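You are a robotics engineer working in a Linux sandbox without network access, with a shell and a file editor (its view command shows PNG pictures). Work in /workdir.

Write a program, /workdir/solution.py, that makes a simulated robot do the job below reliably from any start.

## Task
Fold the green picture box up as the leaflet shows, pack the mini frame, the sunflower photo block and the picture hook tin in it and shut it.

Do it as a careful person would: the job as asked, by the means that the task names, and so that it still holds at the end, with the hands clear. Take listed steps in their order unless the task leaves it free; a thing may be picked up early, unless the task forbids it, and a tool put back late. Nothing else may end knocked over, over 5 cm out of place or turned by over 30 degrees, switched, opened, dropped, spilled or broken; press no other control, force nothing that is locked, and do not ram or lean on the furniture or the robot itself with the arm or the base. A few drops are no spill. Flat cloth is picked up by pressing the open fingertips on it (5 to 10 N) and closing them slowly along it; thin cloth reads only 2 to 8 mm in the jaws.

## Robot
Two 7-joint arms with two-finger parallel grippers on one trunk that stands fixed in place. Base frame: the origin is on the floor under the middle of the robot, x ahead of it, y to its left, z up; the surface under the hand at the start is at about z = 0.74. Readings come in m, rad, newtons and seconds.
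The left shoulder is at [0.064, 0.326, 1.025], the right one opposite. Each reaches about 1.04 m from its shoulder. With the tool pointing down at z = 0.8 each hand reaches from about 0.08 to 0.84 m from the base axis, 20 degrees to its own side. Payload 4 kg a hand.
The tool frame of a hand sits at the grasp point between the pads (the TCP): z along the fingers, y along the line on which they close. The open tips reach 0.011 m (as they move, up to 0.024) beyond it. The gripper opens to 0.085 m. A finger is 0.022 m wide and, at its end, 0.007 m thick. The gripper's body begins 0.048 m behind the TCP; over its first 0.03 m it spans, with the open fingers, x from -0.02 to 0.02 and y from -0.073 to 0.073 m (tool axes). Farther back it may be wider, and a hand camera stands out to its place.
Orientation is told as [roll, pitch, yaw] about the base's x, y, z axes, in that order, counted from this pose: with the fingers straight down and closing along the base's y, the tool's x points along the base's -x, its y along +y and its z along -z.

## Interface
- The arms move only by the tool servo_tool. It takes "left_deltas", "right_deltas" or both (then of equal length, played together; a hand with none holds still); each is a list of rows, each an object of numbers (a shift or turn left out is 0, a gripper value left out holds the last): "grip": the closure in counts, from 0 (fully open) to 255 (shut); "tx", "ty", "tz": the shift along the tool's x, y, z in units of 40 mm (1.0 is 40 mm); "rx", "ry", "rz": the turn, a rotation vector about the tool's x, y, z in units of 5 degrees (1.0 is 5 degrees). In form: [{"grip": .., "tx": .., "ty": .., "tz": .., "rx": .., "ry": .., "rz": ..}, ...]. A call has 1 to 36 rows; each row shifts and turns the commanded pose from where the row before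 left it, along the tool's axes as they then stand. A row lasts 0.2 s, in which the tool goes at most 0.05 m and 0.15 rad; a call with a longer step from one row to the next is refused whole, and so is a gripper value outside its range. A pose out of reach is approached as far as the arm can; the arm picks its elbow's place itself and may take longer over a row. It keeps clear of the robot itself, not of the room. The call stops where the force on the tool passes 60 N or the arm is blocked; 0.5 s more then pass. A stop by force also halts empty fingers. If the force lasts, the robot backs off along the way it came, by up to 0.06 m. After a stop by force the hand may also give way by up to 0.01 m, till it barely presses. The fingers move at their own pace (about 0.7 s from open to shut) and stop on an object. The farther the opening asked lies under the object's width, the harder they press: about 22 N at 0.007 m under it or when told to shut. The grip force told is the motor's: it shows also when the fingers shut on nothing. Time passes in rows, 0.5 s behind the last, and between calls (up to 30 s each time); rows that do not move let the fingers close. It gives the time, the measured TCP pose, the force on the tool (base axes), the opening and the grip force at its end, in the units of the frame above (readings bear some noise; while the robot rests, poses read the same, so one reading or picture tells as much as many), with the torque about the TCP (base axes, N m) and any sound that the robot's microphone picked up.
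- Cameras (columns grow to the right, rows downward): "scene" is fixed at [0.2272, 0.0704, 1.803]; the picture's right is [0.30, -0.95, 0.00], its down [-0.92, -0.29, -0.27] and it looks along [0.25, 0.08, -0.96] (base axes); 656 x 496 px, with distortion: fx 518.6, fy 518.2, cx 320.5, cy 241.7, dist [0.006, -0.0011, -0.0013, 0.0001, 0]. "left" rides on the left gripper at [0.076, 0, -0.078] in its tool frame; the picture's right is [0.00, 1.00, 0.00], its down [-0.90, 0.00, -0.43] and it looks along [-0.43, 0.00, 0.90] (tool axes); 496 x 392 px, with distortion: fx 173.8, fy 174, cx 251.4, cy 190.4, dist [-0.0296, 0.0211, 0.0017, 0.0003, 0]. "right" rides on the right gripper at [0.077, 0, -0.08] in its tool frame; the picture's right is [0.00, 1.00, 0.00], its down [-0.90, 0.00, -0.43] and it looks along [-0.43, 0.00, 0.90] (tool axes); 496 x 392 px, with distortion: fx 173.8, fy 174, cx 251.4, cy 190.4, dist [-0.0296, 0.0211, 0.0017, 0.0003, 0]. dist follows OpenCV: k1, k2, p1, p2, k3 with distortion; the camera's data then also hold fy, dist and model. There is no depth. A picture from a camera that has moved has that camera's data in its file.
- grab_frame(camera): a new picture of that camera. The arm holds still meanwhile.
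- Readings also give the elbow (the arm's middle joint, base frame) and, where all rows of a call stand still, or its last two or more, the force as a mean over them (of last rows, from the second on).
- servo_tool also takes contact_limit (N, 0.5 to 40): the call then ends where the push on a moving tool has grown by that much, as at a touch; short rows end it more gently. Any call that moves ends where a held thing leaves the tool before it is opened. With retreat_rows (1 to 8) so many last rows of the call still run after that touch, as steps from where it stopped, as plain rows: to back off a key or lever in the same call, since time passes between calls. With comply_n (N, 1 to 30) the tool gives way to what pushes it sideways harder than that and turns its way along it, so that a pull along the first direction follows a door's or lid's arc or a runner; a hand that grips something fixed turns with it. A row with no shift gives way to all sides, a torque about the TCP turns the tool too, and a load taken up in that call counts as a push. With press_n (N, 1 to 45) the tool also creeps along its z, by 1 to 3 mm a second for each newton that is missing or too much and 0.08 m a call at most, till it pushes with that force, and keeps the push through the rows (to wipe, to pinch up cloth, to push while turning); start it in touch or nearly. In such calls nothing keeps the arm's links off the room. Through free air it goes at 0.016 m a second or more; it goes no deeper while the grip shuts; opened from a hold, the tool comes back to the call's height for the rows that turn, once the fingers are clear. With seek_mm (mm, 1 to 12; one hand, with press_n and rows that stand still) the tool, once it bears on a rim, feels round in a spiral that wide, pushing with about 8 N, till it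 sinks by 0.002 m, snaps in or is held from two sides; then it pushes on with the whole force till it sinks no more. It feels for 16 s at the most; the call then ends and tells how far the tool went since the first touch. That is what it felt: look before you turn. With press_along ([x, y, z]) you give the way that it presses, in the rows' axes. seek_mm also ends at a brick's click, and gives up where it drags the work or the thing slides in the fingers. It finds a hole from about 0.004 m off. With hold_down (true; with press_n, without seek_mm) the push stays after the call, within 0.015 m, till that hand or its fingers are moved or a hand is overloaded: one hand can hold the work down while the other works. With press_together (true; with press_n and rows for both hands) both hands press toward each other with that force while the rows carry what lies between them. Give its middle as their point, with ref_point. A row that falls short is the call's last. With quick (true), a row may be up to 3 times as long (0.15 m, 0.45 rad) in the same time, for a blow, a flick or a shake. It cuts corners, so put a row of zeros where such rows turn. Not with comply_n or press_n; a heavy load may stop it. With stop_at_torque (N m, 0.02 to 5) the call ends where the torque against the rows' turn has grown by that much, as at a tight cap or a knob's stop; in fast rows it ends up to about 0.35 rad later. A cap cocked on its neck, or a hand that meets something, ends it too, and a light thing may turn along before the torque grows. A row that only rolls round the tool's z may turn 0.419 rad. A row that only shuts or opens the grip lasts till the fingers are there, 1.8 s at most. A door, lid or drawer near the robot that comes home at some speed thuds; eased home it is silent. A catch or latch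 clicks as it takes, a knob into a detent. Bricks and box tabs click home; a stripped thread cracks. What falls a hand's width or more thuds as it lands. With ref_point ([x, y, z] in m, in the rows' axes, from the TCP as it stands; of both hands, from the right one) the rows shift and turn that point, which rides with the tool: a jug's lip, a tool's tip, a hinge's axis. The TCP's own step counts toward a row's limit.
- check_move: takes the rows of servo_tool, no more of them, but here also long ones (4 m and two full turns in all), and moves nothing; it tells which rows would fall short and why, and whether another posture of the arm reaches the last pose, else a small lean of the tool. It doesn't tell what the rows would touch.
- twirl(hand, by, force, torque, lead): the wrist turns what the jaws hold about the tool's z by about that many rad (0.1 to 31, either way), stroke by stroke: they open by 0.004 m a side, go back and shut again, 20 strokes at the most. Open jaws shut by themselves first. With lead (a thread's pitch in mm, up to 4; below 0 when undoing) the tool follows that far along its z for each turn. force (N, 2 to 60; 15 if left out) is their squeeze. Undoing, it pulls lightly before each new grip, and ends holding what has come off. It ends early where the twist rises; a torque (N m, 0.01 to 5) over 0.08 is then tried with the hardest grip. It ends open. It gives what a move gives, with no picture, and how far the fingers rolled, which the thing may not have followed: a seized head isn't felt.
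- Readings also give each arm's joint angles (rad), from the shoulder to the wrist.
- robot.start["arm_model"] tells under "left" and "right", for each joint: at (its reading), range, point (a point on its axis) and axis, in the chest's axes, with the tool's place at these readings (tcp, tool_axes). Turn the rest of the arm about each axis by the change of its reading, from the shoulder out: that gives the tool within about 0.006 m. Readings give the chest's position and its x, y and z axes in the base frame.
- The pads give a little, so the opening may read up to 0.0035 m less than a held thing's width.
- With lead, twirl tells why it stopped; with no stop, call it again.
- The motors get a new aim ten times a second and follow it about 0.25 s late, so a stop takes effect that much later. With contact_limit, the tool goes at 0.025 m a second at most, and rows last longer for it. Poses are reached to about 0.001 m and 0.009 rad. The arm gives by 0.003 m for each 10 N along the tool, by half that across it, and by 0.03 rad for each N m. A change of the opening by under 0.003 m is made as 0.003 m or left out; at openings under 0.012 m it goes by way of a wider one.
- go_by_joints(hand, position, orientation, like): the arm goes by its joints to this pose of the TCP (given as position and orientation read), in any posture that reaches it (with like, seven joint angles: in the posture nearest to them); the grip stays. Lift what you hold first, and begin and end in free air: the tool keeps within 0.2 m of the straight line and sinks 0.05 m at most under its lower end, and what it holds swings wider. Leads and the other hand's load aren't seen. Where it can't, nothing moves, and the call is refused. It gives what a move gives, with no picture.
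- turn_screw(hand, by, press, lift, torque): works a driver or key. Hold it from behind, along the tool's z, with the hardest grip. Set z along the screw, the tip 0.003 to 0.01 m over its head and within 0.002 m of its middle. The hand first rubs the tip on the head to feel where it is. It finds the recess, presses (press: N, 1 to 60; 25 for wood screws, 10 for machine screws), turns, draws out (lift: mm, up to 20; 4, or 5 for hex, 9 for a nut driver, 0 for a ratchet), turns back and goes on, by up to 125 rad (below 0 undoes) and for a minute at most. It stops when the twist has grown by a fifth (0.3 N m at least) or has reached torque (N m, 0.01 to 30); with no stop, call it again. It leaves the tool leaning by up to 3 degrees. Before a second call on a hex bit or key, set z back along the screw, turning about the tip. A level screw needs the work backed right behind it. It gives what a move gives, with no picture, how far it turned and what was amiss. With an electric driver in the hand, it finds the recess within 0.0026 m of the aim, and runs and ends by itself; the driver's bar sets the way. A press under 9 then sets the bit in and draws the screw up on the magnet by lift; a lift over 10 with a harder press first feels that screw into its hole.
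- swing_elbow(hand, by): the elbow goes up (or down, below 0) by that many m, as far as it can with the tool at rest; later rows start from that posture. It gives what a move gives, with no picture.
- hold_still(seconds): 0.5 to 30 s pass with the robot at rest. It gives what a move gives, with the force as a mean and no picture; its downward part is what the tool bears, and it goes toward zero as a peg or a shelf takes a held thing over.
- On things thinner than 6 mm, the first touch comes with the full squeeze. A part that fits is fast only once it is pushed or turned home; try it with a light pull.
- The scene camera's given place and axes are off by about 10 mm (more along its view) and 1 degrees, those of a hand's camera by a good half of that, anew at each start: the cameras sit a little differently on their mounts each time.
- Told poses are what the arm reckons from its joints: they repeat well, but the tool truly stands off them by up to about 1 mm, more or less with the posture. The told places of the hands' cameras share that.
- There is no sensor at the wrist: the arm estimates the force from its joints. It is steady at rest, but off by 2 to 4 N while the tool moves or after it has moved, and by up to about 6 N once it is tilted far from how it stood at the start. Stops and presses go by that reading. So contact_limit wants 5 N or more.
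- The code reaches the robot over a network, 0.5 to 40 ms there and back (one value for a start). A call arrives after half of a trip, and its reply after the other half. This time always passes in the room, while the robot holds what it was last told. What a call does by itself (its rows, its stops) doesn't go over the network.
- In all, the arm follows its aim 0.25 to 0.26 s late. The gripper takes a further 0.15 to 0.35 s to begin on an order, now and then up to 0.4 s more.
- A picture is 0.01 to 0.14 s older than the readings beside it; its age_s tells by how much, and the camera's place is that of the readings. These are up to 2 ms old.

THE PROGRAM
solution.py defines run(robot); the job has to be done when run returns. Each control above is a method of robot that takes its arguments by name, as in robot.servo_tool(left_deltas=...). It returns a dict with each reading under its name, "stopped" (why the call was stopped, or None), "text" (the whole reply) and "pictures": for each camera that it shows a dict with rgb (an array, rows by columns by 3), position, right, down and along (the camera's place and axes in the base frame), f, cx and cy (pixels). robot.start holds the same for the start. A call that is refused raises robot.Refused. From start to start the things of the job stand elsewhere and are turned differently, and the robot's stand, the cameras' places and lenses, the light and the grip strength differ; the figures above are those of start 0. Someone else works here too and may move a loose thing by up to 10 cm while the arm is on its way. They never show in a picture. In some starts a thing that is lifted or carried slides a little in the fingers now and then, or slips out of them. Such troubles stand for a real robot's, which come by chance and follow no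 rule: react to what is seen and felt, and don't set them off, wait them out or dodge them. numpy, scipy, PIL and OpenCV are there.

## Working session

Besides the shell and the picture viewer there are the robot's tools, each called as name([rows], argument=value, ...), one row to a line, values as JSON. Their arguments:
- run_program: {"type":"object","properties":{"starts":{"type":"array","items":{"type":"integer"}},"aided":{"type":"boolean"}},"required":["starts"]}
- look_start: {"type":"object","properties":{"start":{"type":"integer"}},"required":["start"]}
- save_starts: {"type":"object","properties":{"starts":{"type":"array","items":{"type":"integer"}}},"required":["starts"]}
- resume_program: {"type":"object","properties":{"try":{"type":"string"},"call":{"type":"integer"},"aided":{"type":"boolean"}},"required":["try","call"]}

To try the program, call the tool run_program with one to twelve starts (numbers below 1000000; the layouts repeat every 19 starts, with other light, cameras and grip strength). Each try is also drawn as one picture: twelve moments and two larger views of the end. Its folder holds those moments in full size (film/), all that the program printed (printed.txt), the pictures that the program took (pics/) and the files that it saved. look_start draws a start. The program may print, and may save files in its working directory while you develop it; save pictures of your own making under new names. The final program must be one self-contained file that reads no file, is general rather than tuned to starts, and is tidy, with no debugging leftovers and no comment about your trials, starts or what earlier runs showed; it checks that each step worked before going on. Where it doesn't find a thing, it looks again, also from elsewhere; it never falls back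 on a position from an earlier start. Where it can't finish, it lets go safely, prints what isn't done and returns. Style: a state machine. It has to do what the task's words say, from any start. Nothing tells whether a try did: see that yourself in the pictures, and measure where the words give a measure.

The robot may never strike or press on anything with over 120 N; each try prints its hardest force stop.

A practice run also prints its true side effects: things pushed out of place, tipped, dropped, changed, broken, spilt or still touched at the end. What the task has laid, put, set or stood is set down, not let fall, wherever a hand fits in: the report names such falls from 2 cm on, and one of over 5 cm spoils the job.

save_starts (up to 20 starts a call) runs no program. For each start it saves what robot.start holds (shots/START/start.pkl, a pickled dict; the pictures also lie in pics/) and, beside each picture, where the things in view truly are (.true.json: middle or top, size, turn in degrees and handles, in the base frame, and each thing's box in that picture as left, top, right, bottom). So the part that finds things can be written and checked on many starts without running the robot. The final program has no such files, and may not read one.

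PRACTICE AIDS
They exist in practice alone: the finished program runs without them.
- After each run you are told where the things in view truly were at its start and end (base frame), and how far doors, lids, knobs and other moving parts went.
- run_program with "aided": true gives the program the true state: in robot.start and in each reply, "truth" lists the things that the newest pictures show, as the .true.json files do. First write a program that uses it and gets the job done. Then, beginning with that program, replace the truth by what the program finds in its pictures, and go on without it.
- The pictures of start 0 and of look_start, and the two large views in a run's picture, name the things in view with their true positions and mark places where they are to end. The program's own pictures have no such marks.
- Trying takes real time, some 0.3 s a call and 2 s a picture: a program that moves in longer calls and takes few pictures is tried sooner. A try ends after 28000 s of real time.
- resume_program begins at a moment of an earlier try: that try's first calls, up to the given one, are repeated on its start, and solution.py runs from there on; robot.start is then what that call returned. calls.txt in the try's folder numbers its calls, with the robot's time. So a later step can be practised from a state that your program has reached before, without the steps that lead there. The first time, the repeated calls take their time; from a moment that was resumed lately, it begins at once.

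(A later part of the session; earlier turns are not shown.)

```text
truly, at the end (base frame, m): green picture box middle [0.534, 0.123, 0.741], turned 0.0 degrees; green picture box wall top middle [0.533, 0.024, 0.795], turned to 88.6 degrees (shut 90.0, open 0.0); green picture box lid middle [0.534, 0.129, 0.792], turned to 93.0 degrees (shut 90.0, open 0.0); green picture box front wall middle [0.533, 0.021, 0.768], turned to 89.5 degrees (shut 90.0, open 0.0); green picture box inner wall middle [0.533, 0.028, 0.769], turned to 90.7 degrees (shut 90.0, open 0.0); green picture box lid flap middle [0.533, 0.032, 0.767], turned to 86.9 degrees (shut 90.0, open 0.0); green picture box back wall middle [0.535, 0.225, 0.768], turned to 88.6 degrees (shut 90.0, open 0.0); green picture box right front ear middle [0.601, 0.024, 0.768], turned to 89.6 degrees (shut 90.0, open 0.0); green picture box left lid wing middle [0.443, 0.127, 0.771], turned to 93.4 degrees (shut 90.0, open 0.0); green picture box right lid wing middle [0.625, 0.125, 0.771], turned to 93.2 degrees (shut 90.0, open 0.0); green picture box left side middle [0.437, 0.123, 0.768], turned to 89.5 degrees (shut 90.0, open 0.0); green picture box right side middle [0.631, 0.122, 0.768], turned to 89.5 degrees (shut 90.0, open 0.0); green picture box leaflet middle [0.881, 0.194, 0.873], turned -98.0 degrees; mantel clock middle [0.75, -0.395, 0.809], turned -90.0 degrees
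truly, parts that move: green picture box left side turns from 90 (shut) to 0 (open) degrees: 0 at the start, 0 to 145.6 on the way, 89.5 at the end; green picture box back wall turns from 90 (shut) to 0 (open) degrees: -0 at the start, -0.4 to 89.1 on the way, 88.6 at the end; green picture box left back ear turns from 90 (shut) to 0 (open) degrees: 0 at the start, -26 to 156.3 on the way, 89.8 at the end; green picture box front wall turns from 90 (shut) to 0 (open) degrees: -0 at the start, -0 to 93.6 on the way, 89.5 at the end; green picture box left front ear turns from 90 (shut) to 0 (open) degrees: -0 at the start, -26.1 to 145.5 on the way, 89.6 at the end; green picture box wall top turns from 90 (shut) to 0 (open) degrees: -0 at the start, -0 to 93.9 on the way, 88.6 at the end; green picture box inner wall turns from 90 (shut) to 0 (open) degrees: 0 at the start, 0 to 119.6 on the way, 90.7 at the end; green picture box right side turns from 90 (shut) to 0 (open) degrees: 0 at the start, 0 to 144.6 on the way, 89.5 at the end
The box is folded, packed and shut.

start 107: the program ran to its end; ended at 776 s after 336 calls; force stops 0; side effects: none; picture: runs/059_start107/film.png
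truly, at the start (base frame, m): green picture box middle [0.598, 0.225, 0.741], turned 26.0 degrees; mini frame middle [0.654, -0.106, 0.748], turned 11.0 degrees; green picture box inside top [0.598, 0.226, 0.743], turned 26.0 degrees; sunflower photo block middle [0.495, -0.104, 0.748], turned -10.0 degrees; picture hook tin middle [0.459, -0.01, 0.748], turned 38.0 degrees; green picture box back wall middle [0.543, 0.34, 0.741], turned to -0.0 degrees (shut 90.0, open 0.0); green picture box left back ear middle [0.432, 0.286, 0.741], turned to 0.0 degrees (shut 90.0, open 0.0); green picture box right back ear middle [0.654, 0.393, 0.741], turned to 0.0 degrees (shut 90.0, open 0.0); green picture box lid middle [0.49, 0.451, 0.741], turned to 0.0 degrees (shut 90.0, open 0.0); green picture box left side middle [0.487, 0.171, 0.741], turned to 0.0 degrees (shut 90.0, open 0.0); green picture box left lid wing middle [0.386, 0.405, 0.741], turned to 0.0 degrees (shut 90.0, open 0.0); green picture box right side middle [0.71, 0.278, 0.741], turned to 0.0 degrees (shut 90.0, open 0.0); green picture box right lid wing middle [0.59, 0.503, 0.741], turned to 0.0 degrees (shut 90.0, open 0.0); green picture box front wall middle [0.654, 0.109, 0.741], turned to -0.0 degrees (shut 90.0, open 0.0); green picture box lid flap middle [0.438, 0.558, 0.741], turned to 0.0 degrees (shut 90.0, open 0.0); green picture box left front ear middle [0.543, 0.056, 0.741], turned to -0.0 degrees (shut 90.0, open 0.0)
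truly, at the end (base frame, m): green picture box wall top middle [0.526, 0.07, 0.795], turned to 88.0 degrees (shut 90.0, open 0.0); green picture box lid middle [0.526, 0.174, 0.792], turned to 91.8 degrees (shut 90.0, open 0.0); green picture box front wall middle [0.526, 0.067, 0.768], turned to 89.5 degrees (shut 90.0, open 0.0); green picture box inner wall middle [0.526, 0.074, 0.769], turned to 91.2 degrees (shut 90.0, open 0.0); green picture box lid flap middle [0.526, 0.077, 0.767], turned to 88.4 degrees (shut 90.0, open 0.0); green picture box back wall middle [0.525, 0.27, 0.768], turned to 89.9 degrees (shut 90.0, open 0.0); green picture box right front ear middle [0.594, 0.07, 0.768], turned to 89.6 degrees (shut 90.0, open 0.0); green picture box right lid wing middle [0.617, 0.171, 0.771], turned to 92.3 degrees (shut 90.0, open 0.0); green picture box left lid wing middle [0.436, 0.17, 0.771], turned to 94.7 degrees (shut 90.0, open 0.0); green picture box right side middle [0.623, 0.169, 0.768], turned to 89.4 degrees (shut 90.0, open 0.0); green picture box left side middle [0.429, 0.168, 0.768], turned to 89.4 degrees (shut 90.0, open 0.0); green picture box leaflet middle [0.937, 0.183, 0.873], turned -78.0 degrees; mantel clock middle [0.75, -0.345, 0.809], turned -90.0 degrees
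truly, parts that move: green picture box back wall turns from 90 (shut) to 0 (open) degrees: -0 at the start, -0.5 to 90.4 on the way, 89.9 at the end; green picture box left back ear turns from 90 (shut) to 0 (open) degrees: 0 at the start, -24 to 152.3 on the way, 89.6 at the end; green picture box right back ear turns from 90 (shut) to 0 (open) degrees: 0 at the start, -18.9 to 153.8 on the way, 89.6 at the end; green picture box lid turns from 90 (shut) to 0 (open) degrees: 0 at the start, -0.2 to 91.8 on the way, 91.8 at the end; green picture box left side turns from 90 (shut) to 0 (open) degrees: 0 at the start, 0 to 144.9 on the way, 89.4 at the end; green picture box left lid wing turns from 90 (shut) to 0 (open) degrees: 0 at the start, -0.9 to 160.6 on the way, 94.7 at the end; green picture box right side turns from 90 (shut) to 0 (open) degrees: 0 at the start, 0 to 143.1 on the way, 89.4 at the end; green picture box right lid wing turns from 90 (shut) to 0 (open) degrees: 0 at the start, 0 to 156.9 on the way, 92.3 at the end
The box is folded, packed and shut.

start 108: the program ran to its end; ended at 835 s after 388 calls; force stops 0; side effects: none; picture: runs/059_start108/film.png
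truly, at the start (base frame, m): green picture box middle [0.561, 0.14, 0.741], turned 21.0 degrees; mini frame middle [0.492, -0.173, 0.748], turned -128.0 degrees; green picture box inside top [0.56, 0.141, 0.743], turned 21.0 degrees; sunflower photo block middle [0.681, -0.121, 0.748], turned -176.0 degrees; picture hook tin middle [0.785, -0.135, 0.748], turned -40.0 degrees; green picture box left side middle [0.446, 0.096, 0.741], turned to 0.0 degrees (shut 90.0, open 0.0); green picture box back wall middle [0.515, 0.26, 0.741], turned to -0.0 degrees (shut 90.0, open 0.0); green picture box left back ear middle [0.401, 0.215, 0.741], turned to 0.0 degrees (shut 90.0, open 0.0); green picture box front wall middle [0.606, 0.02, 0.741], turned to -0.0 degrees (shut 90.0, open 0.0); green picture box right side middle [0.676, 0.183, 0.741], turned to 0.0 degrees (shut 90.0, open 0.0); green picture box left front ear middle [0.491, -0.023, 0.741], turned to -0.0 degrees (shut 90.0, open 0.0); green picture box wall top middle [0.617, -0.008, 0.741], turned to -0.0 degrees (shut 90.0, open 0.0); green picture box right back ear middle [0.631, 0.302, 0.741], turned to 0.0 degrees (shut 90.0, open 0.0); green picture box inner wall middle [0.627, -0.036, 0.741], turned to -0.0 degrees (shut 90.0, open 0.0); green picture box right front ear middle [0.721, 0.064, 0.741], turned to -0.0 degrees (shut 90.0, open 0.0); green picture box lid middle [0.472, 0.375, 0.741], turned to 0.0 degrees (shut 90.0, open 0.0)
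truly, at the end (base frame, m): green picture box middle [0.535, 0.155, 0.741], turned 1.0 degrees; mini frame middle [0.5, 0.191, 0.751], turned 0.0 degrees; green picture box inside top [0.535, 0.156, 0.743], turned 1.0 degrees; sunflower photo block middle [0.574, 0.195, 0.751], turned 1.0 degrees; picture hook tin middle [0.537, 0.122, 0.751], turned 31.0 degrees; green picture box lid middle [0.533, 0.309, 0.872], turned to 42.2 degrees (shut 90.0, open 0.0); green picture box wall top middle [0.537, 0.056, 0.794], turned to 92.2 degrees (shut 90.0, open 0.0); green picture box lid flap middle [0.533, 0.304, 0.982], turned to 55.4 degrees (shut 90.0, open 0.0); green picture box right lid wing middle [0.625, 0.289, 0.878], turned to 92.3 degrees (shut 90.0, open 0.0); green picture box front wall middle [0.537, 0.053, 0.768], turned to 89.5 degrees (shut 90.0, open 0.0); green picture box left lid wing middle [0.443, 0.287, 0.878], turned to 94.2 degrees (shut 90.0, open 0.0); green picture box back wall middle [0.534, 0.276, 0.759], turned to 40.6 degrees (shut 90.0, open 0.0); green picture box right back ear middle [0.601, 0.254, 0.768], turned to 89.9 degrees (shut 90.0, open 0.0); green picture box right side middle [0.632, 0.156, 0.768], turned to 89.5 degrees (shut 90.0, open 0.0); green picture box left side middle [0.439, 0.153, 0.768], turned to 89.5 degrees (shut 90.0, open 0.0); green picture box left back ear middle [0.467, 0.252, 0.768], turned to 90.6 degrees (shut 90.0, open 0.0)
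truly, parts that move: green picture box left side turns from 90 (shut) to 0 (open) degrees: 0 at the start, 0 to 146.9 on the way, 89.5 at the end; green picture box back wall turns from 90 (shut) to 0 (open) degrees: -0 at the start, -0.3 to 83.7 on the way, 40.6 at the end; green picture box left back ear turns from 90 (shut) to 0 (open) degrees: 0 at the start, -27.9 to 154.4 on the way, 90.6 at the end; green picture box front wall turns from 90 (shut) to 0 (open) degrees: -0 at the start, -0 to 93.1 on the way, 89.5 at the end; green picture box right side turns from 90 (shut) to 0 (open) degrees: 0 at the start, 0 to 143.7 on the way, 89.5 at the end; green picture box left front ear turns from 90 (shut) to 0 (open) degrees: -0 at the start, -27.9 to 145 on the way, 89.6 at the end; green picture box wall top turns from 90 (shut) to 0 (open) degrees: -0 at the start, -0 to 93.9 on the way, 92.2 at the end; green picture box right back ear turns from 90 (shut) to 0 (open) degrees: 0 at the start, -20.7 to 153.3 on the way, 89.9 at the end
Could not lay them in the box: the sunflower photo block is not in the jaws
Could not shut the lid: stopped in row 15 (left hand): the arm was blocked (forearm on something outside); the commanded pose is now the measured one
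Could not shut the lid: stopped in row 15 (left hand): the arm was blocked (forearm on something outside); the commanded pose is now the measured one
Could not shut the lid: stopped in row 15 (left hand): the arm was blocked (forearm on something outside); the commanded pose is now the measured one
Could not shut the lid: stopped in row 15 (left hand): the arm was blocked; the commanded pose is now the measured one
Could not shut the lid: stopped in row 15 (left hand): the arm was blocked; the commanded pose is now the measured one
Could not shut the lid: stopped in row 15 (left hand): the arm was blocked (forearm on something outside); the commanded pose is now the measured one
Not done: shut the lid.
Not packed: nothing.

start 109: the program ran to its end; ended at 740 s after 324 calls; force stops 0; side effects: none; picture: runs/059_start109/film.png
truly, at the start (base frame, m): green picture box middle [0.455, 0.093, 0.741], turned -18.0 degrees; mini frame middle [0.441, -0.227, 0.748], turned 90.0 degrees; green picture box inside top [0.455, 0.095, 0.743], turned -18.0 degrees; sunflower photo block middle [0.564, -0.21, 0.748], turned -175.0 degrees; picture hook tin middle [0.629, -0.077, 0.748], turned -111.0 degrees; mantel clock middle [0.6, -0.395, 0.809], turned -90.0 degrees; green picture box back wall middle [0.494, 0.215, 0.741], turned to -0.0 degrees (shut 90.0, open 0.0); winding key middle [0.65, -0.395, 0.818], turned to 0.0 degrees (shut 0.0, open 360.0); green picture box lid middle [0.532, 0.332, 0.741], turned to 0.0 degrees (shut 90.0, open 0.0); green picture box right back ear middle [0.611, 0.176, 0.741], turned to 0.0 degrees (shut 90.0, open 0.0); green picture box left back ear middle [0.377, 0.252, 0.741], turned to 0.0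 degrees (shut 90.0, open 0.0); green picture box right lid wing middle [0.641, 0.3, 0.741], turned to 0.0 degrees (shut 90.0, open 0.0); green picture box left lid wing middle [0.426, 0.37, 0.741], turned to 0.0 degrees (shut 90.0, open 0.0); green picture box leaflet middle [0.771, 0.215, 0.873], turned -102.0 degrees; green picture box right side middle [0.572, 0.055, 0.741], turned to 0.0 degrees (shut 90.0, open 0.0); green picture box left side middle [0.337, 0.131, 0.741], turned to 0.0 degrees (shut 90.0, open 0.0)
truly, at the end (base frame, m): green picture box wall top middle [0.402, -0.023, 0.795], turned to 90.0 degrees (shut 90.0, open 0.0); green picture box lid middle [0.437, 0.077, 0.792], turned to 93.7 degrees (shut 90.0, open 0.0); green picture box front wall middle [0.401, -0.026, 0.768], turned to 89.5 degrees (shut 90.0, open 0.0); green picture box inner wall middle [0.403, -0.019, 0.768], turned to 89.3 degrees (shut 90.0, open 0.0); green picture box lid flap middle [0.404, -0.015, 0.767], turned to 86.2 degrees (shut 90.0, open 0.0); green picture box back wall middle [0.468, 0.167, 0.768], turned to 88.0 degrees (shut 90.0, open 0.0); green picture box right front ear middle [0.465, -0.045, 0.768], turned to 89.6 degrees (shut 90.0, open 0.0); green picture box right lid wing middle [0.522, 0.044, 0.77], turned to 91.9 degrees (shut 90.0, open 0.0); green picture box left lid wing middle [0.348, 0.104, 0.77], turned to 89.3 degrees (shut 90.0, open 0.0); green picture box right side middle [0.526, 0.038, 0.768], turned to 89.5 degrees (shut 90.0, open 0.0); green picture box left side middle [0.343, 0.102, 0.768], turned to 89.5 degrees (shut 90.0, open 0.0); green picture box leaflet middle [0.771, 0.215, 0.873], turned -102.0 degrees; mantel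 clock middle [0.6, -0.395, 0.809], turned -90.0 degrees; winding key middle [0.65, -0.395, 0.818], turned to 0.0 degrees (shut 0.0, open 360.0)
truly, parts that move: green picture box back wall turns from 90 (shut) to 0 (open) degrees: -0 at the start, -1.4 to 88.5 on the way, 88 at the end; winding key turns from 0 (shut) to 360 (open) degrees: 0 at the start, 0 to 0 on the way, 0 at the end; green picture box lid turns from 90 (shut) to 0 (open) degrees: 0 at the start, -0.2 to 93.7 on the way, 93.7 at the end; green picture box right back ear turns from 90 (shut) to 0 (open) degrees: 0 at the start, -18.9 to 152.3 on the way, 89.5 at the end; green picture box left back ear turns from 90 (shut) to 0 (open) degrees: 0 at the start, -27.9 to 155.7 on the way, 89.5 at the end; green picture box right lid wing turns from 90 (shut) to 0 (open) degrees: 0 at the start, -0.4 to 156.9 on the way, 91.9 at the end; green picture box left lid wing turns from 90 (shut) to 0 (open) degrees: 0 at the start, -0.5 to 151.9 on the way, 89.3 at the end; green picture box right side turns from 90 (shut) to 0 (open) degrees: 0 at the start, 0 to 143.1 on the way, 89.5 at the end
The box is folded, packed and shut.

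start 110: the program ran to its end; ended at 781 s after 336 calls; force stops 0; side effects: none; picture: runs/059_start110/film.png
truly, at the start (base frame, m): green picture box middle [0.53, 0.164, 0.741], turned 32.0 degrees; mini frame middle [0.499, -0.097, 0.748], turned 171.0 degrees; green picture box inside top [0.529, 0.166, 0.743], turned 32.0 degrees; sunflower photo block middle [0.733, -0.139, 0.748], turned 14.0 degrees; picture hook tin middle [0.594, -0.146, 0.748], turned -43.0 degrees; green picture box back wall middle [0.462, 0.273, 0.741], turned to -0.0 degrees (shut 90.0, open 0.0); green picture box right back ear middle [0.567, 0.337, 0.741], turned to 0.0 degrees (shut 90.0, open 0.0); green picture box left back ear middle [0.358, 0.207, 0.741], turned to 0.0 degrees (shut 90.0, open 0.0); green picture box lid middle [0.397, 0.377, 0.741], turned to -0.0 degrees (shut 90.0, open 0.0); green picture box right side middle [0.634, 0.229, 0.741], turned to 0.0 degrees (shut 90.0, open 0.0); green picture box left side middle [0.425, 0.099, 0.741], turned to 0.0 degrees (shut 90.0, open 0.0); mantel clock middle [0.7, -0.395, 0.809], turned -90.0 degrees; green picture box right lid wing middle [0.491, 0.44, 0.741], turned to 0.0 degrees (shut 90.0, open 0.0); green picture box left lid wing middle [0.299, 0.321, 0.741], turned to 0.0 degrees (shut 90.0, open 0.0); green picture box left front ear middle [0.493, -0.009, 0.741], turned to -0.0 degrees (shut 90.0, open 0.0); winding key middle [0.75, -0.395, 0.818], turned to 0.0 degrees (shut 0.0, open 360.0)
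truly, at the end (base frame, m): green picture box wall top middle [0.527, 0.028, 0.794], turned to 90.6 degrees (shut 90.0, open 0.0); green picture box lid middle [0.512, 0.132, 0.792], turned to 93.2 degrees (shut 90.0, open 0.0); green picture box front wall middle [0.527, 0.024, 0.768], turned to 89.5 degrees (shut 90.0, open 0.0); green picture box inner wall middle [0.526, 0.031, 0.768], turned to 88.7 degrees (shut 90.0, open 0.0); green picture box lid flap middle [0.526, 0.035, 0.767], turned to 86.7 degrees (shut 90.0, open 0.0); green picture box back wall middle [0.499, 0.227, 0.768], turned to 88.3 degrees (shut 90.0, open 0.0); green picture box right front ear middle [0.593, 0.037, 0.768], turned to 89.6 degrees (shut 90.0, open 0.0); green picture box right lid wing middle [0.603, 0.141, 0.771], turned to 92.2 degrees (shut 90.0, open 0.0); green picture box left lid wing middle [0.423, 0.116, 0.771], turned to 93.4 degrees (shut 90.0, open 0.0); green picture box right side middle [0.609, 0.138, 0.768], turned to 89.5 degrees (shut 90.0, open 0.0); green picture box left side middle [0.417, 0.112, 0.768], turned to 89.5 degrees (shut 90.0, open 0.0); green picture box leaflet middle [0.871, 0.233, 0.873], turned -96.0 degrees; mantel clock middle [0.7, -0.395, 0.809], turned -90.0 degrees
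truly, parts that move: green picture box back wall turns from 90 (shut) to 0 (open) degrees: -0 at the start, -0.8 to 89.4 on the way, 88.3 at the end; green picture box right back ear turns from 90 (shut) to 0 (open) degrees: 0 at the start, -20.7 to 153.8 on the way, 89.5 at the end; green picture box left back ear turns from 90 (shut) to 0 (open) degrees: 0 at the start, -27.3 to 153 on the way, 89.5 at the end; green picture box lid turns from 90 (shut) to 0 (open) degrees: -0 at the start, -0.3 to 93.2 on the way, 93.2 at the end; green picture box right side turns from 90 (shut) to 0 (open) degrees: 0 at the start, 0 to 143.8 on the way, 89.5 at the end; green picture box left side turns from 90 (shut) to 0 (open) degrees: 0 at the start, 0 to 146.1 on the way, 89.5 at the end; green picture box right lid wing turns from 90 (shut) to 0 (open) degrees: 0 at the start, 0 to 158.1 on the way, 92.2 at the end; green picture box left lid wing turns from 90 (shut) to 0 (open) degrees: 0 at the start, -1.4 to 159.2 on the way, 93.4 at the end
The box is folded, packed and shut.
```

```bash
cd /workdir && ls && ls runs | tail -15 && cat runs/059_start108/printed.txt | tail -40
```

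```text
__pycache__
dev
fin.sh
last.sh
mk.sh
pics
runs
shots
solution.py
src
start0
tmp
058_start29
058_start31
058_start33
058_start35
058_start37
059_start101
059_start102
059_start103
059_start104
059_start105
059_start106
059_start107
059_start108
059_start109
059_start110
Could not lay them in the box: the sunflower photo block is not in the jaws
Could not shut the lid: stopped in row 15 (left hand): the arm was blocked (forearm on something outside); the commanded pose is now the measured one
Could not shut the lid: stopped in row 15 (left hand): the arm was blocked (forearm on something outside); the commanded pose is now the measured one
Could not shut the lid: stopped in row 15 (left hand): the arm was blocked (forearm on something outside); the commanded pose is now the measured one
Could not shut the lid: stopped in row 15 (left hand): the arm was blocked; the commanded pose is now the measured one
Could not shut the lid: stopped in row 15 (left hand): the arm was blocked; the commanded pose is now the measured one
Could not shut the lid: stopped in row 15 (left hand): the arm was blocked (forearm on something outside); the commanded pose is now the measured one
Not done: shut the lid.
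Not packed: nothing.
```

View /workdir/runs/059_start108/film.png

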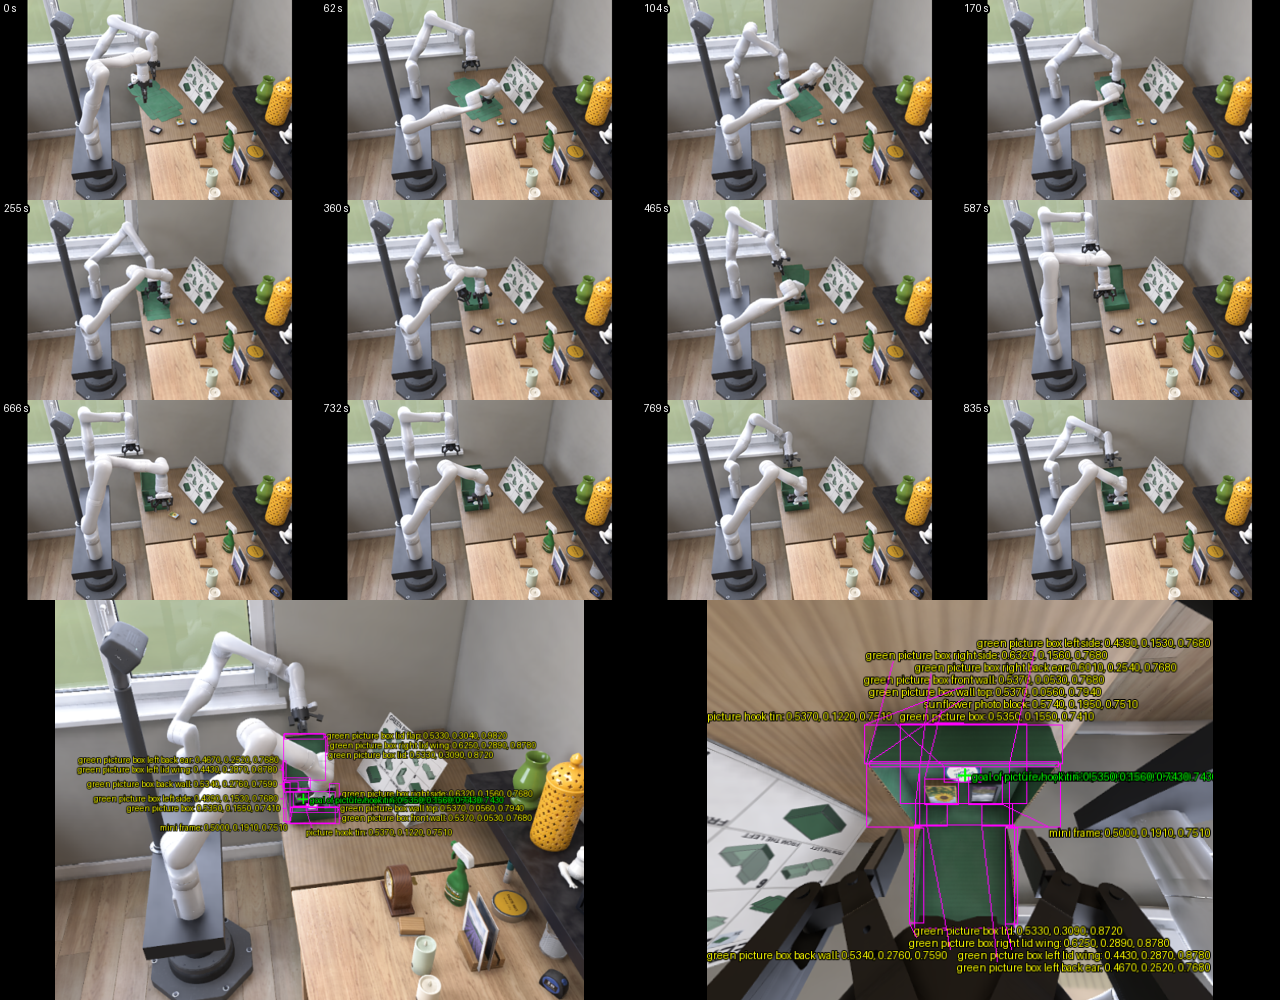

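```bash
cd /workdir && ls runs/059_start108 runs/059_start108/film && tail -50 runs/059_start108/calls.txt | cut -c1-260
```

```text
runs/059_start108:
calls.txt
film
film.png
pics
printed.txt
solution.py

runs/059_start108/film:
00_0s.png
01_62s.png
02_104s.png
03_170s.png
04_255s.png
05_360s.png
06_465s.png
07_587s.png
08_666s.png
09_732s.png
10_769s.png
11_835s.png
339 759.7 s servo_tool
340 763.3 s servo_tool
341 765.0 s servo_tool
342 766.5 s servo_tool
343 767.8 s servo_tool
344 769.5 s servo_tool
345 769.5 s grab_frame
346 769.5 s grab_frame
347 769.5 s grab_frame
348 771.9 s servo_tool
349 772.6 s servo_tool
350 775.7 s servo_tool
351 779.3 s servo_tool
352 781.0 s servo_tool
353 782.7 s servo_tool
354 784.0 s servo_tool
355 785.5 s servo_tool
356 785.5 s grab_frame
357 785.5 s grab_frame
358 785.5 s grab_frame
359 788.1 s servo_tool
360 788.9 s servo_tool
361 792.0 s servo_tool
362 795.7 s servo_tool
363 797.6 s servo_tool
364 799.1 s servo_tool
365 800.4 s servo_tool
366 801.9 s servo_tool
367 801.9 s grab_frame
368 802.0 s grab_frame
369 802.0 s grab_frame
370 804.7 s servo_tool
371 805.4 s servo_tool
372 808.7 s servo_tool
373 812.3 s servo_tool
374 814.2 s servo_tool
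375 815.9 s servo_tool
376 817.2 s servo_tool
377 818.7 s servo_tool
378 818.7 s grab_frame
379 818.7 s grab_frame
380 818.7 s grab_frame
381 821.3 s servo_tool
382 822.0 s servo_tool
383 825.2 s servo_tool
384 828.9 s servo_tool
385 830.8 s servo_tool
386 832.4 s servo_tool
387 833.7 s servo_tool
388 835.2 s servo_tool
```

```bash
cd /workdir && cat src/35_room.py src/55_plan.py
```

```text
# ---------------------------------------------------------------- the room

def oblong_distance(frame, half_sizes, points):
    """How far the points lie outside an oblong on the table, seen from above."""
    beyond = np.abs(frame.to_local(points)[..., :2]) - half_sizes
    return np.linalg.norm(np.maximum(beyond, 0), axis=-1) + np.minimum(beyond.max(axis=-1), 0)


class Room:
    """A map of the table: its front edge, the wall to its left, and what stands on it."""

    CELL = 0.004
    CORNER = vec(0.16, -0.6)
    GRID = np.stack(np.meshgrid(np.arange(CORNER[0], 1.05, CELL), np.arange(CORNER[1], 0.9, CELL), [TABLE_Z],
                                indexing="ij"), axis=-1)[:, :, 0]

    def __init__(self, views, blank, things):
        self.things = things
        colours = np.array([view.colours_at(self.GRID) for view in views])
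        known = np.uint8(self.to_things(self.GRID, things) < 0.012)
        for name, frame in panel_frames(blank, {}).items():
            cv2.fillConvexPoly(known, self.cells(frame.to_base(HULLS[name][0]))[:, ::-1], 1)
        known = cv2.dilate(known, np.ones((5, 5), np.uint8)) > 0
        self.edge = self.find_edge(colours, known, blank)
        x, y = self.GRID[:, 0, 0], self.GRID[0, :, 1]
        wooden = (np.hypot(*tint(colours)) < 0.045).sum(axis=0) > 0.2 * np.isfinite(colours[..., 0]).sum(axis=0)
        taken = np.uint8(~wooden & ~known & (x[:, None] > self.edge + 0.01))
        taken = cv2.morphologyEx(taken, cv2.MORPH_CLOSE, np.ones((3, 3), np.uint8))
        taken = cv2.morphologyEx(taken, cv2.MORPH_OPEN, np.ones((6, 6), np.uint8))
        walled = (taken[np.abs(x - self.edge - 0.16) < 0.14].mean(axis=0) > 0.5) & (y > blank.origin[1] + 0.3)
        self.wall = y[walled].min(initial=y[-1])
        taken[:, y > self.wall] = 1
        outside, inside = (cv2.distanceTransform(mask, cv2.DIST_L2, 5) for mask in (1 - taken, taken))
        self.distances = (outside - inside) * self.CELL

    def cells(self, points):
        cells = np.round((points[..., :2] - self.CORNER) / self.CELL)
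        return np.int32(np.clip(cells, 0, np.array(self.GRID.shape[:2]) - 1))

    def find_edge(self, colours, known, blank):
        """The edge is the one line in front of the box that all views see in the same place."""
        shades = np.log(np.where(known[..., None], np.nan, colours) + 10)
        steps = (shades[:, 2:] - shades[:, :-2])[:, :, np.abs(self.GRID[0, :, 1] - blank.origin[1] - 0.05) < 0.42]
        lines = np.nan_to_num(np.minimum(np.linalg.norm(steps, axis=-1), 0.3)).sum(axis=2)
        lines = np.log((lines + 1) / (np.isfinite(steps[..., 0]).sum(axis=2) + 20)).mean(axis=0)
        lines -= np.convolve(lines, np.ones(9) / 9, "same")
        x = self.GRID[1:-1, 0, 0]
        return x[np.argmax(lines * (x > 0.19) * (x < blank.origin[0] - 0.05))]

    def to_others(self, points):
        """How far the points are from the wall and from what is not part of the job."""
        cells = self.cells(points)
        return self.distances[cells[..., 0], cells[..., 1]]

    def to_things(self, points, names):
        """How far the points are from the named things to pack."""
        return np.min([np.ones(points.shape[:-1])]
                      + [oblong_distance(self.things[name], vec(THINGS[name].width, THINGS[name].length) / 2, points)
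                         for name in names], axis=0)


# ---------------------------------------------------------------- planning

class Rehearsal(Arms):
    """Arms that move nothing and only note their aims."""

    def __init__(self, robot):
        super().__init__(robot)
        self.noted = {hand: [] for hand in HANDS}

    def move(self, ways, **_):
        for hand, way in ways.items():
            self.noted[hand] += way
            self.aims[hand] = self.noted[hand][-1]

    def travel(self, hand, aim, height):
        self.go(hand, aim)

    def pose(self, hand):
        return self.aims[hand][:2] if hand in self.aims else super().pose(hand)

    def gap(self, hand):
        return CARD

    def call(self, tool, **arguments):
        pass


def tray_work(hands):
    hands.pry_side(1, 0)
    hands.fold_side(1)
    for hand, side in product(HANDS, SIDE_NAME):
        hands.fold_ear(hand, side, 160)
    hands.fold_front(0)
    hands.roll_front()
    hands.clamp_front()
    hands.press_tabs_home()


def lid_work(hands):
    hands.drag(RIGHT, hands.box)
    for side, rest in ((-1, 0), (1, 34)):
        hands.take_wing(side, rest, 2 * rest, 0)
        hands.bend_wing(side)
        hands.squeeze_wing(side, 0.02)
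    hands.bend_flap(34, 68)


def worst(strains):
    """A cost that grows steeply as the greatest strain along the last axis nears 1."""
    return np.maximum(np.max(strains, axis=-1), 0) ** 4


def plan_place(robot, room, box, folds, work):
    """The place for the box at which the arms have most room for that work."""
    arms = Rehearsal(robot)
    work(Hands(arms, box))
    steps = np.array(list(product(np.arange(-10, 9) * 0.012, np.arange(-14, 6) * 0.015, range(-42, 22, 3))))
    steps = steps[np.abs(box.yaw + steps[:, 2]) < 24]

    def turned(vectors, share=1.0):
        return vectors @ Rotation.from_euler("z", -share * steps[:, 2:], degrees=True).as_matrix()

    def placed(points, share=1.0):
        return box.origin + turned(points - box.origin, share) + share * steps[:, None] * (1, 1, 0)

    frames = panel_frames(box, folds)
    card = np.vstack([frames[name].to_base(np.vstack([HULLS[name][0], RIMS[name][0][::10]])) for name in PANELS])
    card = card[card[:, 2] < TABLE_Z + 0.03]
    outside = [name for name, place in room.things.items() if oblong_distance(box, (SIDE_X, WALL_Y), place.origin) > 0]
    costs = 0.3 * np.linalg.norm(steps / (1, 1, 400), axis=1) + 0.03 * steps.any(axis=1)
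    costs += worst((room.edge + 0.035 - placed(frames["floor"].to_base(HULLS["floor"][0]))[..., 0]) / 0.045)
    for share, margin in ((0.5, 0.015), (1, 0.035)):
        costs += worst(1 - room.to_others(placed(card, share)) / margin)
        costs += worst(1 - room.to_things(placed(card, share), outside) / margin)
    for hand, aims in arms.noted.items():
        positions, axes = (np.array([aim[part] for aim in aims[::2]]) for part in (0, 1))
        tips = np.array([aim.position + finger * (aim.gap / 2 + FINGER) * aim.axes[:, 1]
                         for aim in aims for finger in (-1, 1) if aim.position[2] < TABLE_Z + 0.065])
        positions, directions = placed(positions), turned(axes[..., 2])
        costs += worst(arms.models[hand].strain(positions, directions))
        costs += worst(((positions - WRIST * directions)[..., 1] + 0.11 - room.wall) / 0.055)
        costs += worst(1.2 - room.to_others(placed(tips[::3])) / 0.05)
    x, y, yaw = steps[costs.argmin()]
    return Frame(box.origin + (x, y, 0), box.axes @ rot_z(yaw))


# turn is about the upright, lean about the line on which the jaws close, slant across it.
Grasp = namedtuple("Grasp", "cost name width turn lean slant")
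SQUEEZE = 0.009


def grasp_aim(frame, grasp, lift=0.0, loose=0.0):
    """The hand at the thing that lies on that frame."""
    z = 0.004 + HALF_FINGER_WIDTH * abs(sin(grasp.lean)) + grasp.width / 2 * abs(sin(grasp.slant))
    axes = rot_z(grasp.turn) @ rot_x(grasp.slant) @ rot_y(grasp.lean) @ down(0)
    return frame.aim((0, 0, z + lift), axes, grasp.width)._replace(gap=min(grasp.width + loose, OPEN))


def berth_aim(model, box, grasp, lift=0.0):
    """The hand with the thing over its berth, the way round that is easier to reach."""
    thing = THINGS[grasp.name]
    yaws = (90 - grasp.turn, 270 - grasp.turn) if thing.round else (0, 180)
    aims = [grasp_aim(box.child((*thing.berth, CARD), rot_z(yaw)), grasp._replace(slant=0), lift, -SQUEEZE)
            for yaw in yaws]
    return min(aims, key=lambda aim: model.stretch(aim) - 0.001 * aim.axes[1, 0])


def plan_grasp(model, room, box, name):
    """The right hand's best grasp of the thing."""
    thing, place, others = THINGS[name], room.things[name], [other for other in room.things if other != name]
    body = np.array([(0, 0.073, -0.06), (0, -0.073, -0.06), (0.085, 0, -0.08), (-0.04, 0, -0.1)])
    grasps = []
    for turn, lean, slant in product(range(0, 360, 15 if thing.round else 90), range(-36, 13, 6), range(-8, 9, 4)):
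        width = thing.width if turn % 180 else thing.length
        grasp = Grasp(0, name, width, turn, lean, slant)
        aim, berth = grasp_aim(place, grasp, loose=0.02), berth_aim(model, box, grasp)
        tool = Frame(aim.position, aim.axes)
        tips, knuckles = (tool.to_base([(x, y * (aim.gap / 2 + out), z) for x in (-0.011, 0.011) for y in (-1, 1)])
                          for out, z in ((FINGER, 0.015), (0.018, -0.03)))
        twist = model.attitude(aim)[-1] - model.heading(aim)
        cost = (abs(lean) / 200 + abs(slant) / 40 + (width - thing.width) * 30 + worst([abs(twist) / 40 - 3.2])
                + worst(model.strain(vec(aim.position, berth.position), vec(aim.axes, berth.axes)[..., 2]))
                + worst(1 - room.to_things(tips, others) / 0.012)
                + worst(1 - np.abs(oblong_distance(box, (SIDE_X, EAR_Y), np.vstack([tips, knuckles]))) / 0.015)
                + min(worst(1 - room.to_others(tool.to_base(body)) / 0.05), 2))
        grasps.append(grasp._replace(cost=cost))
    return min(grasps)
```

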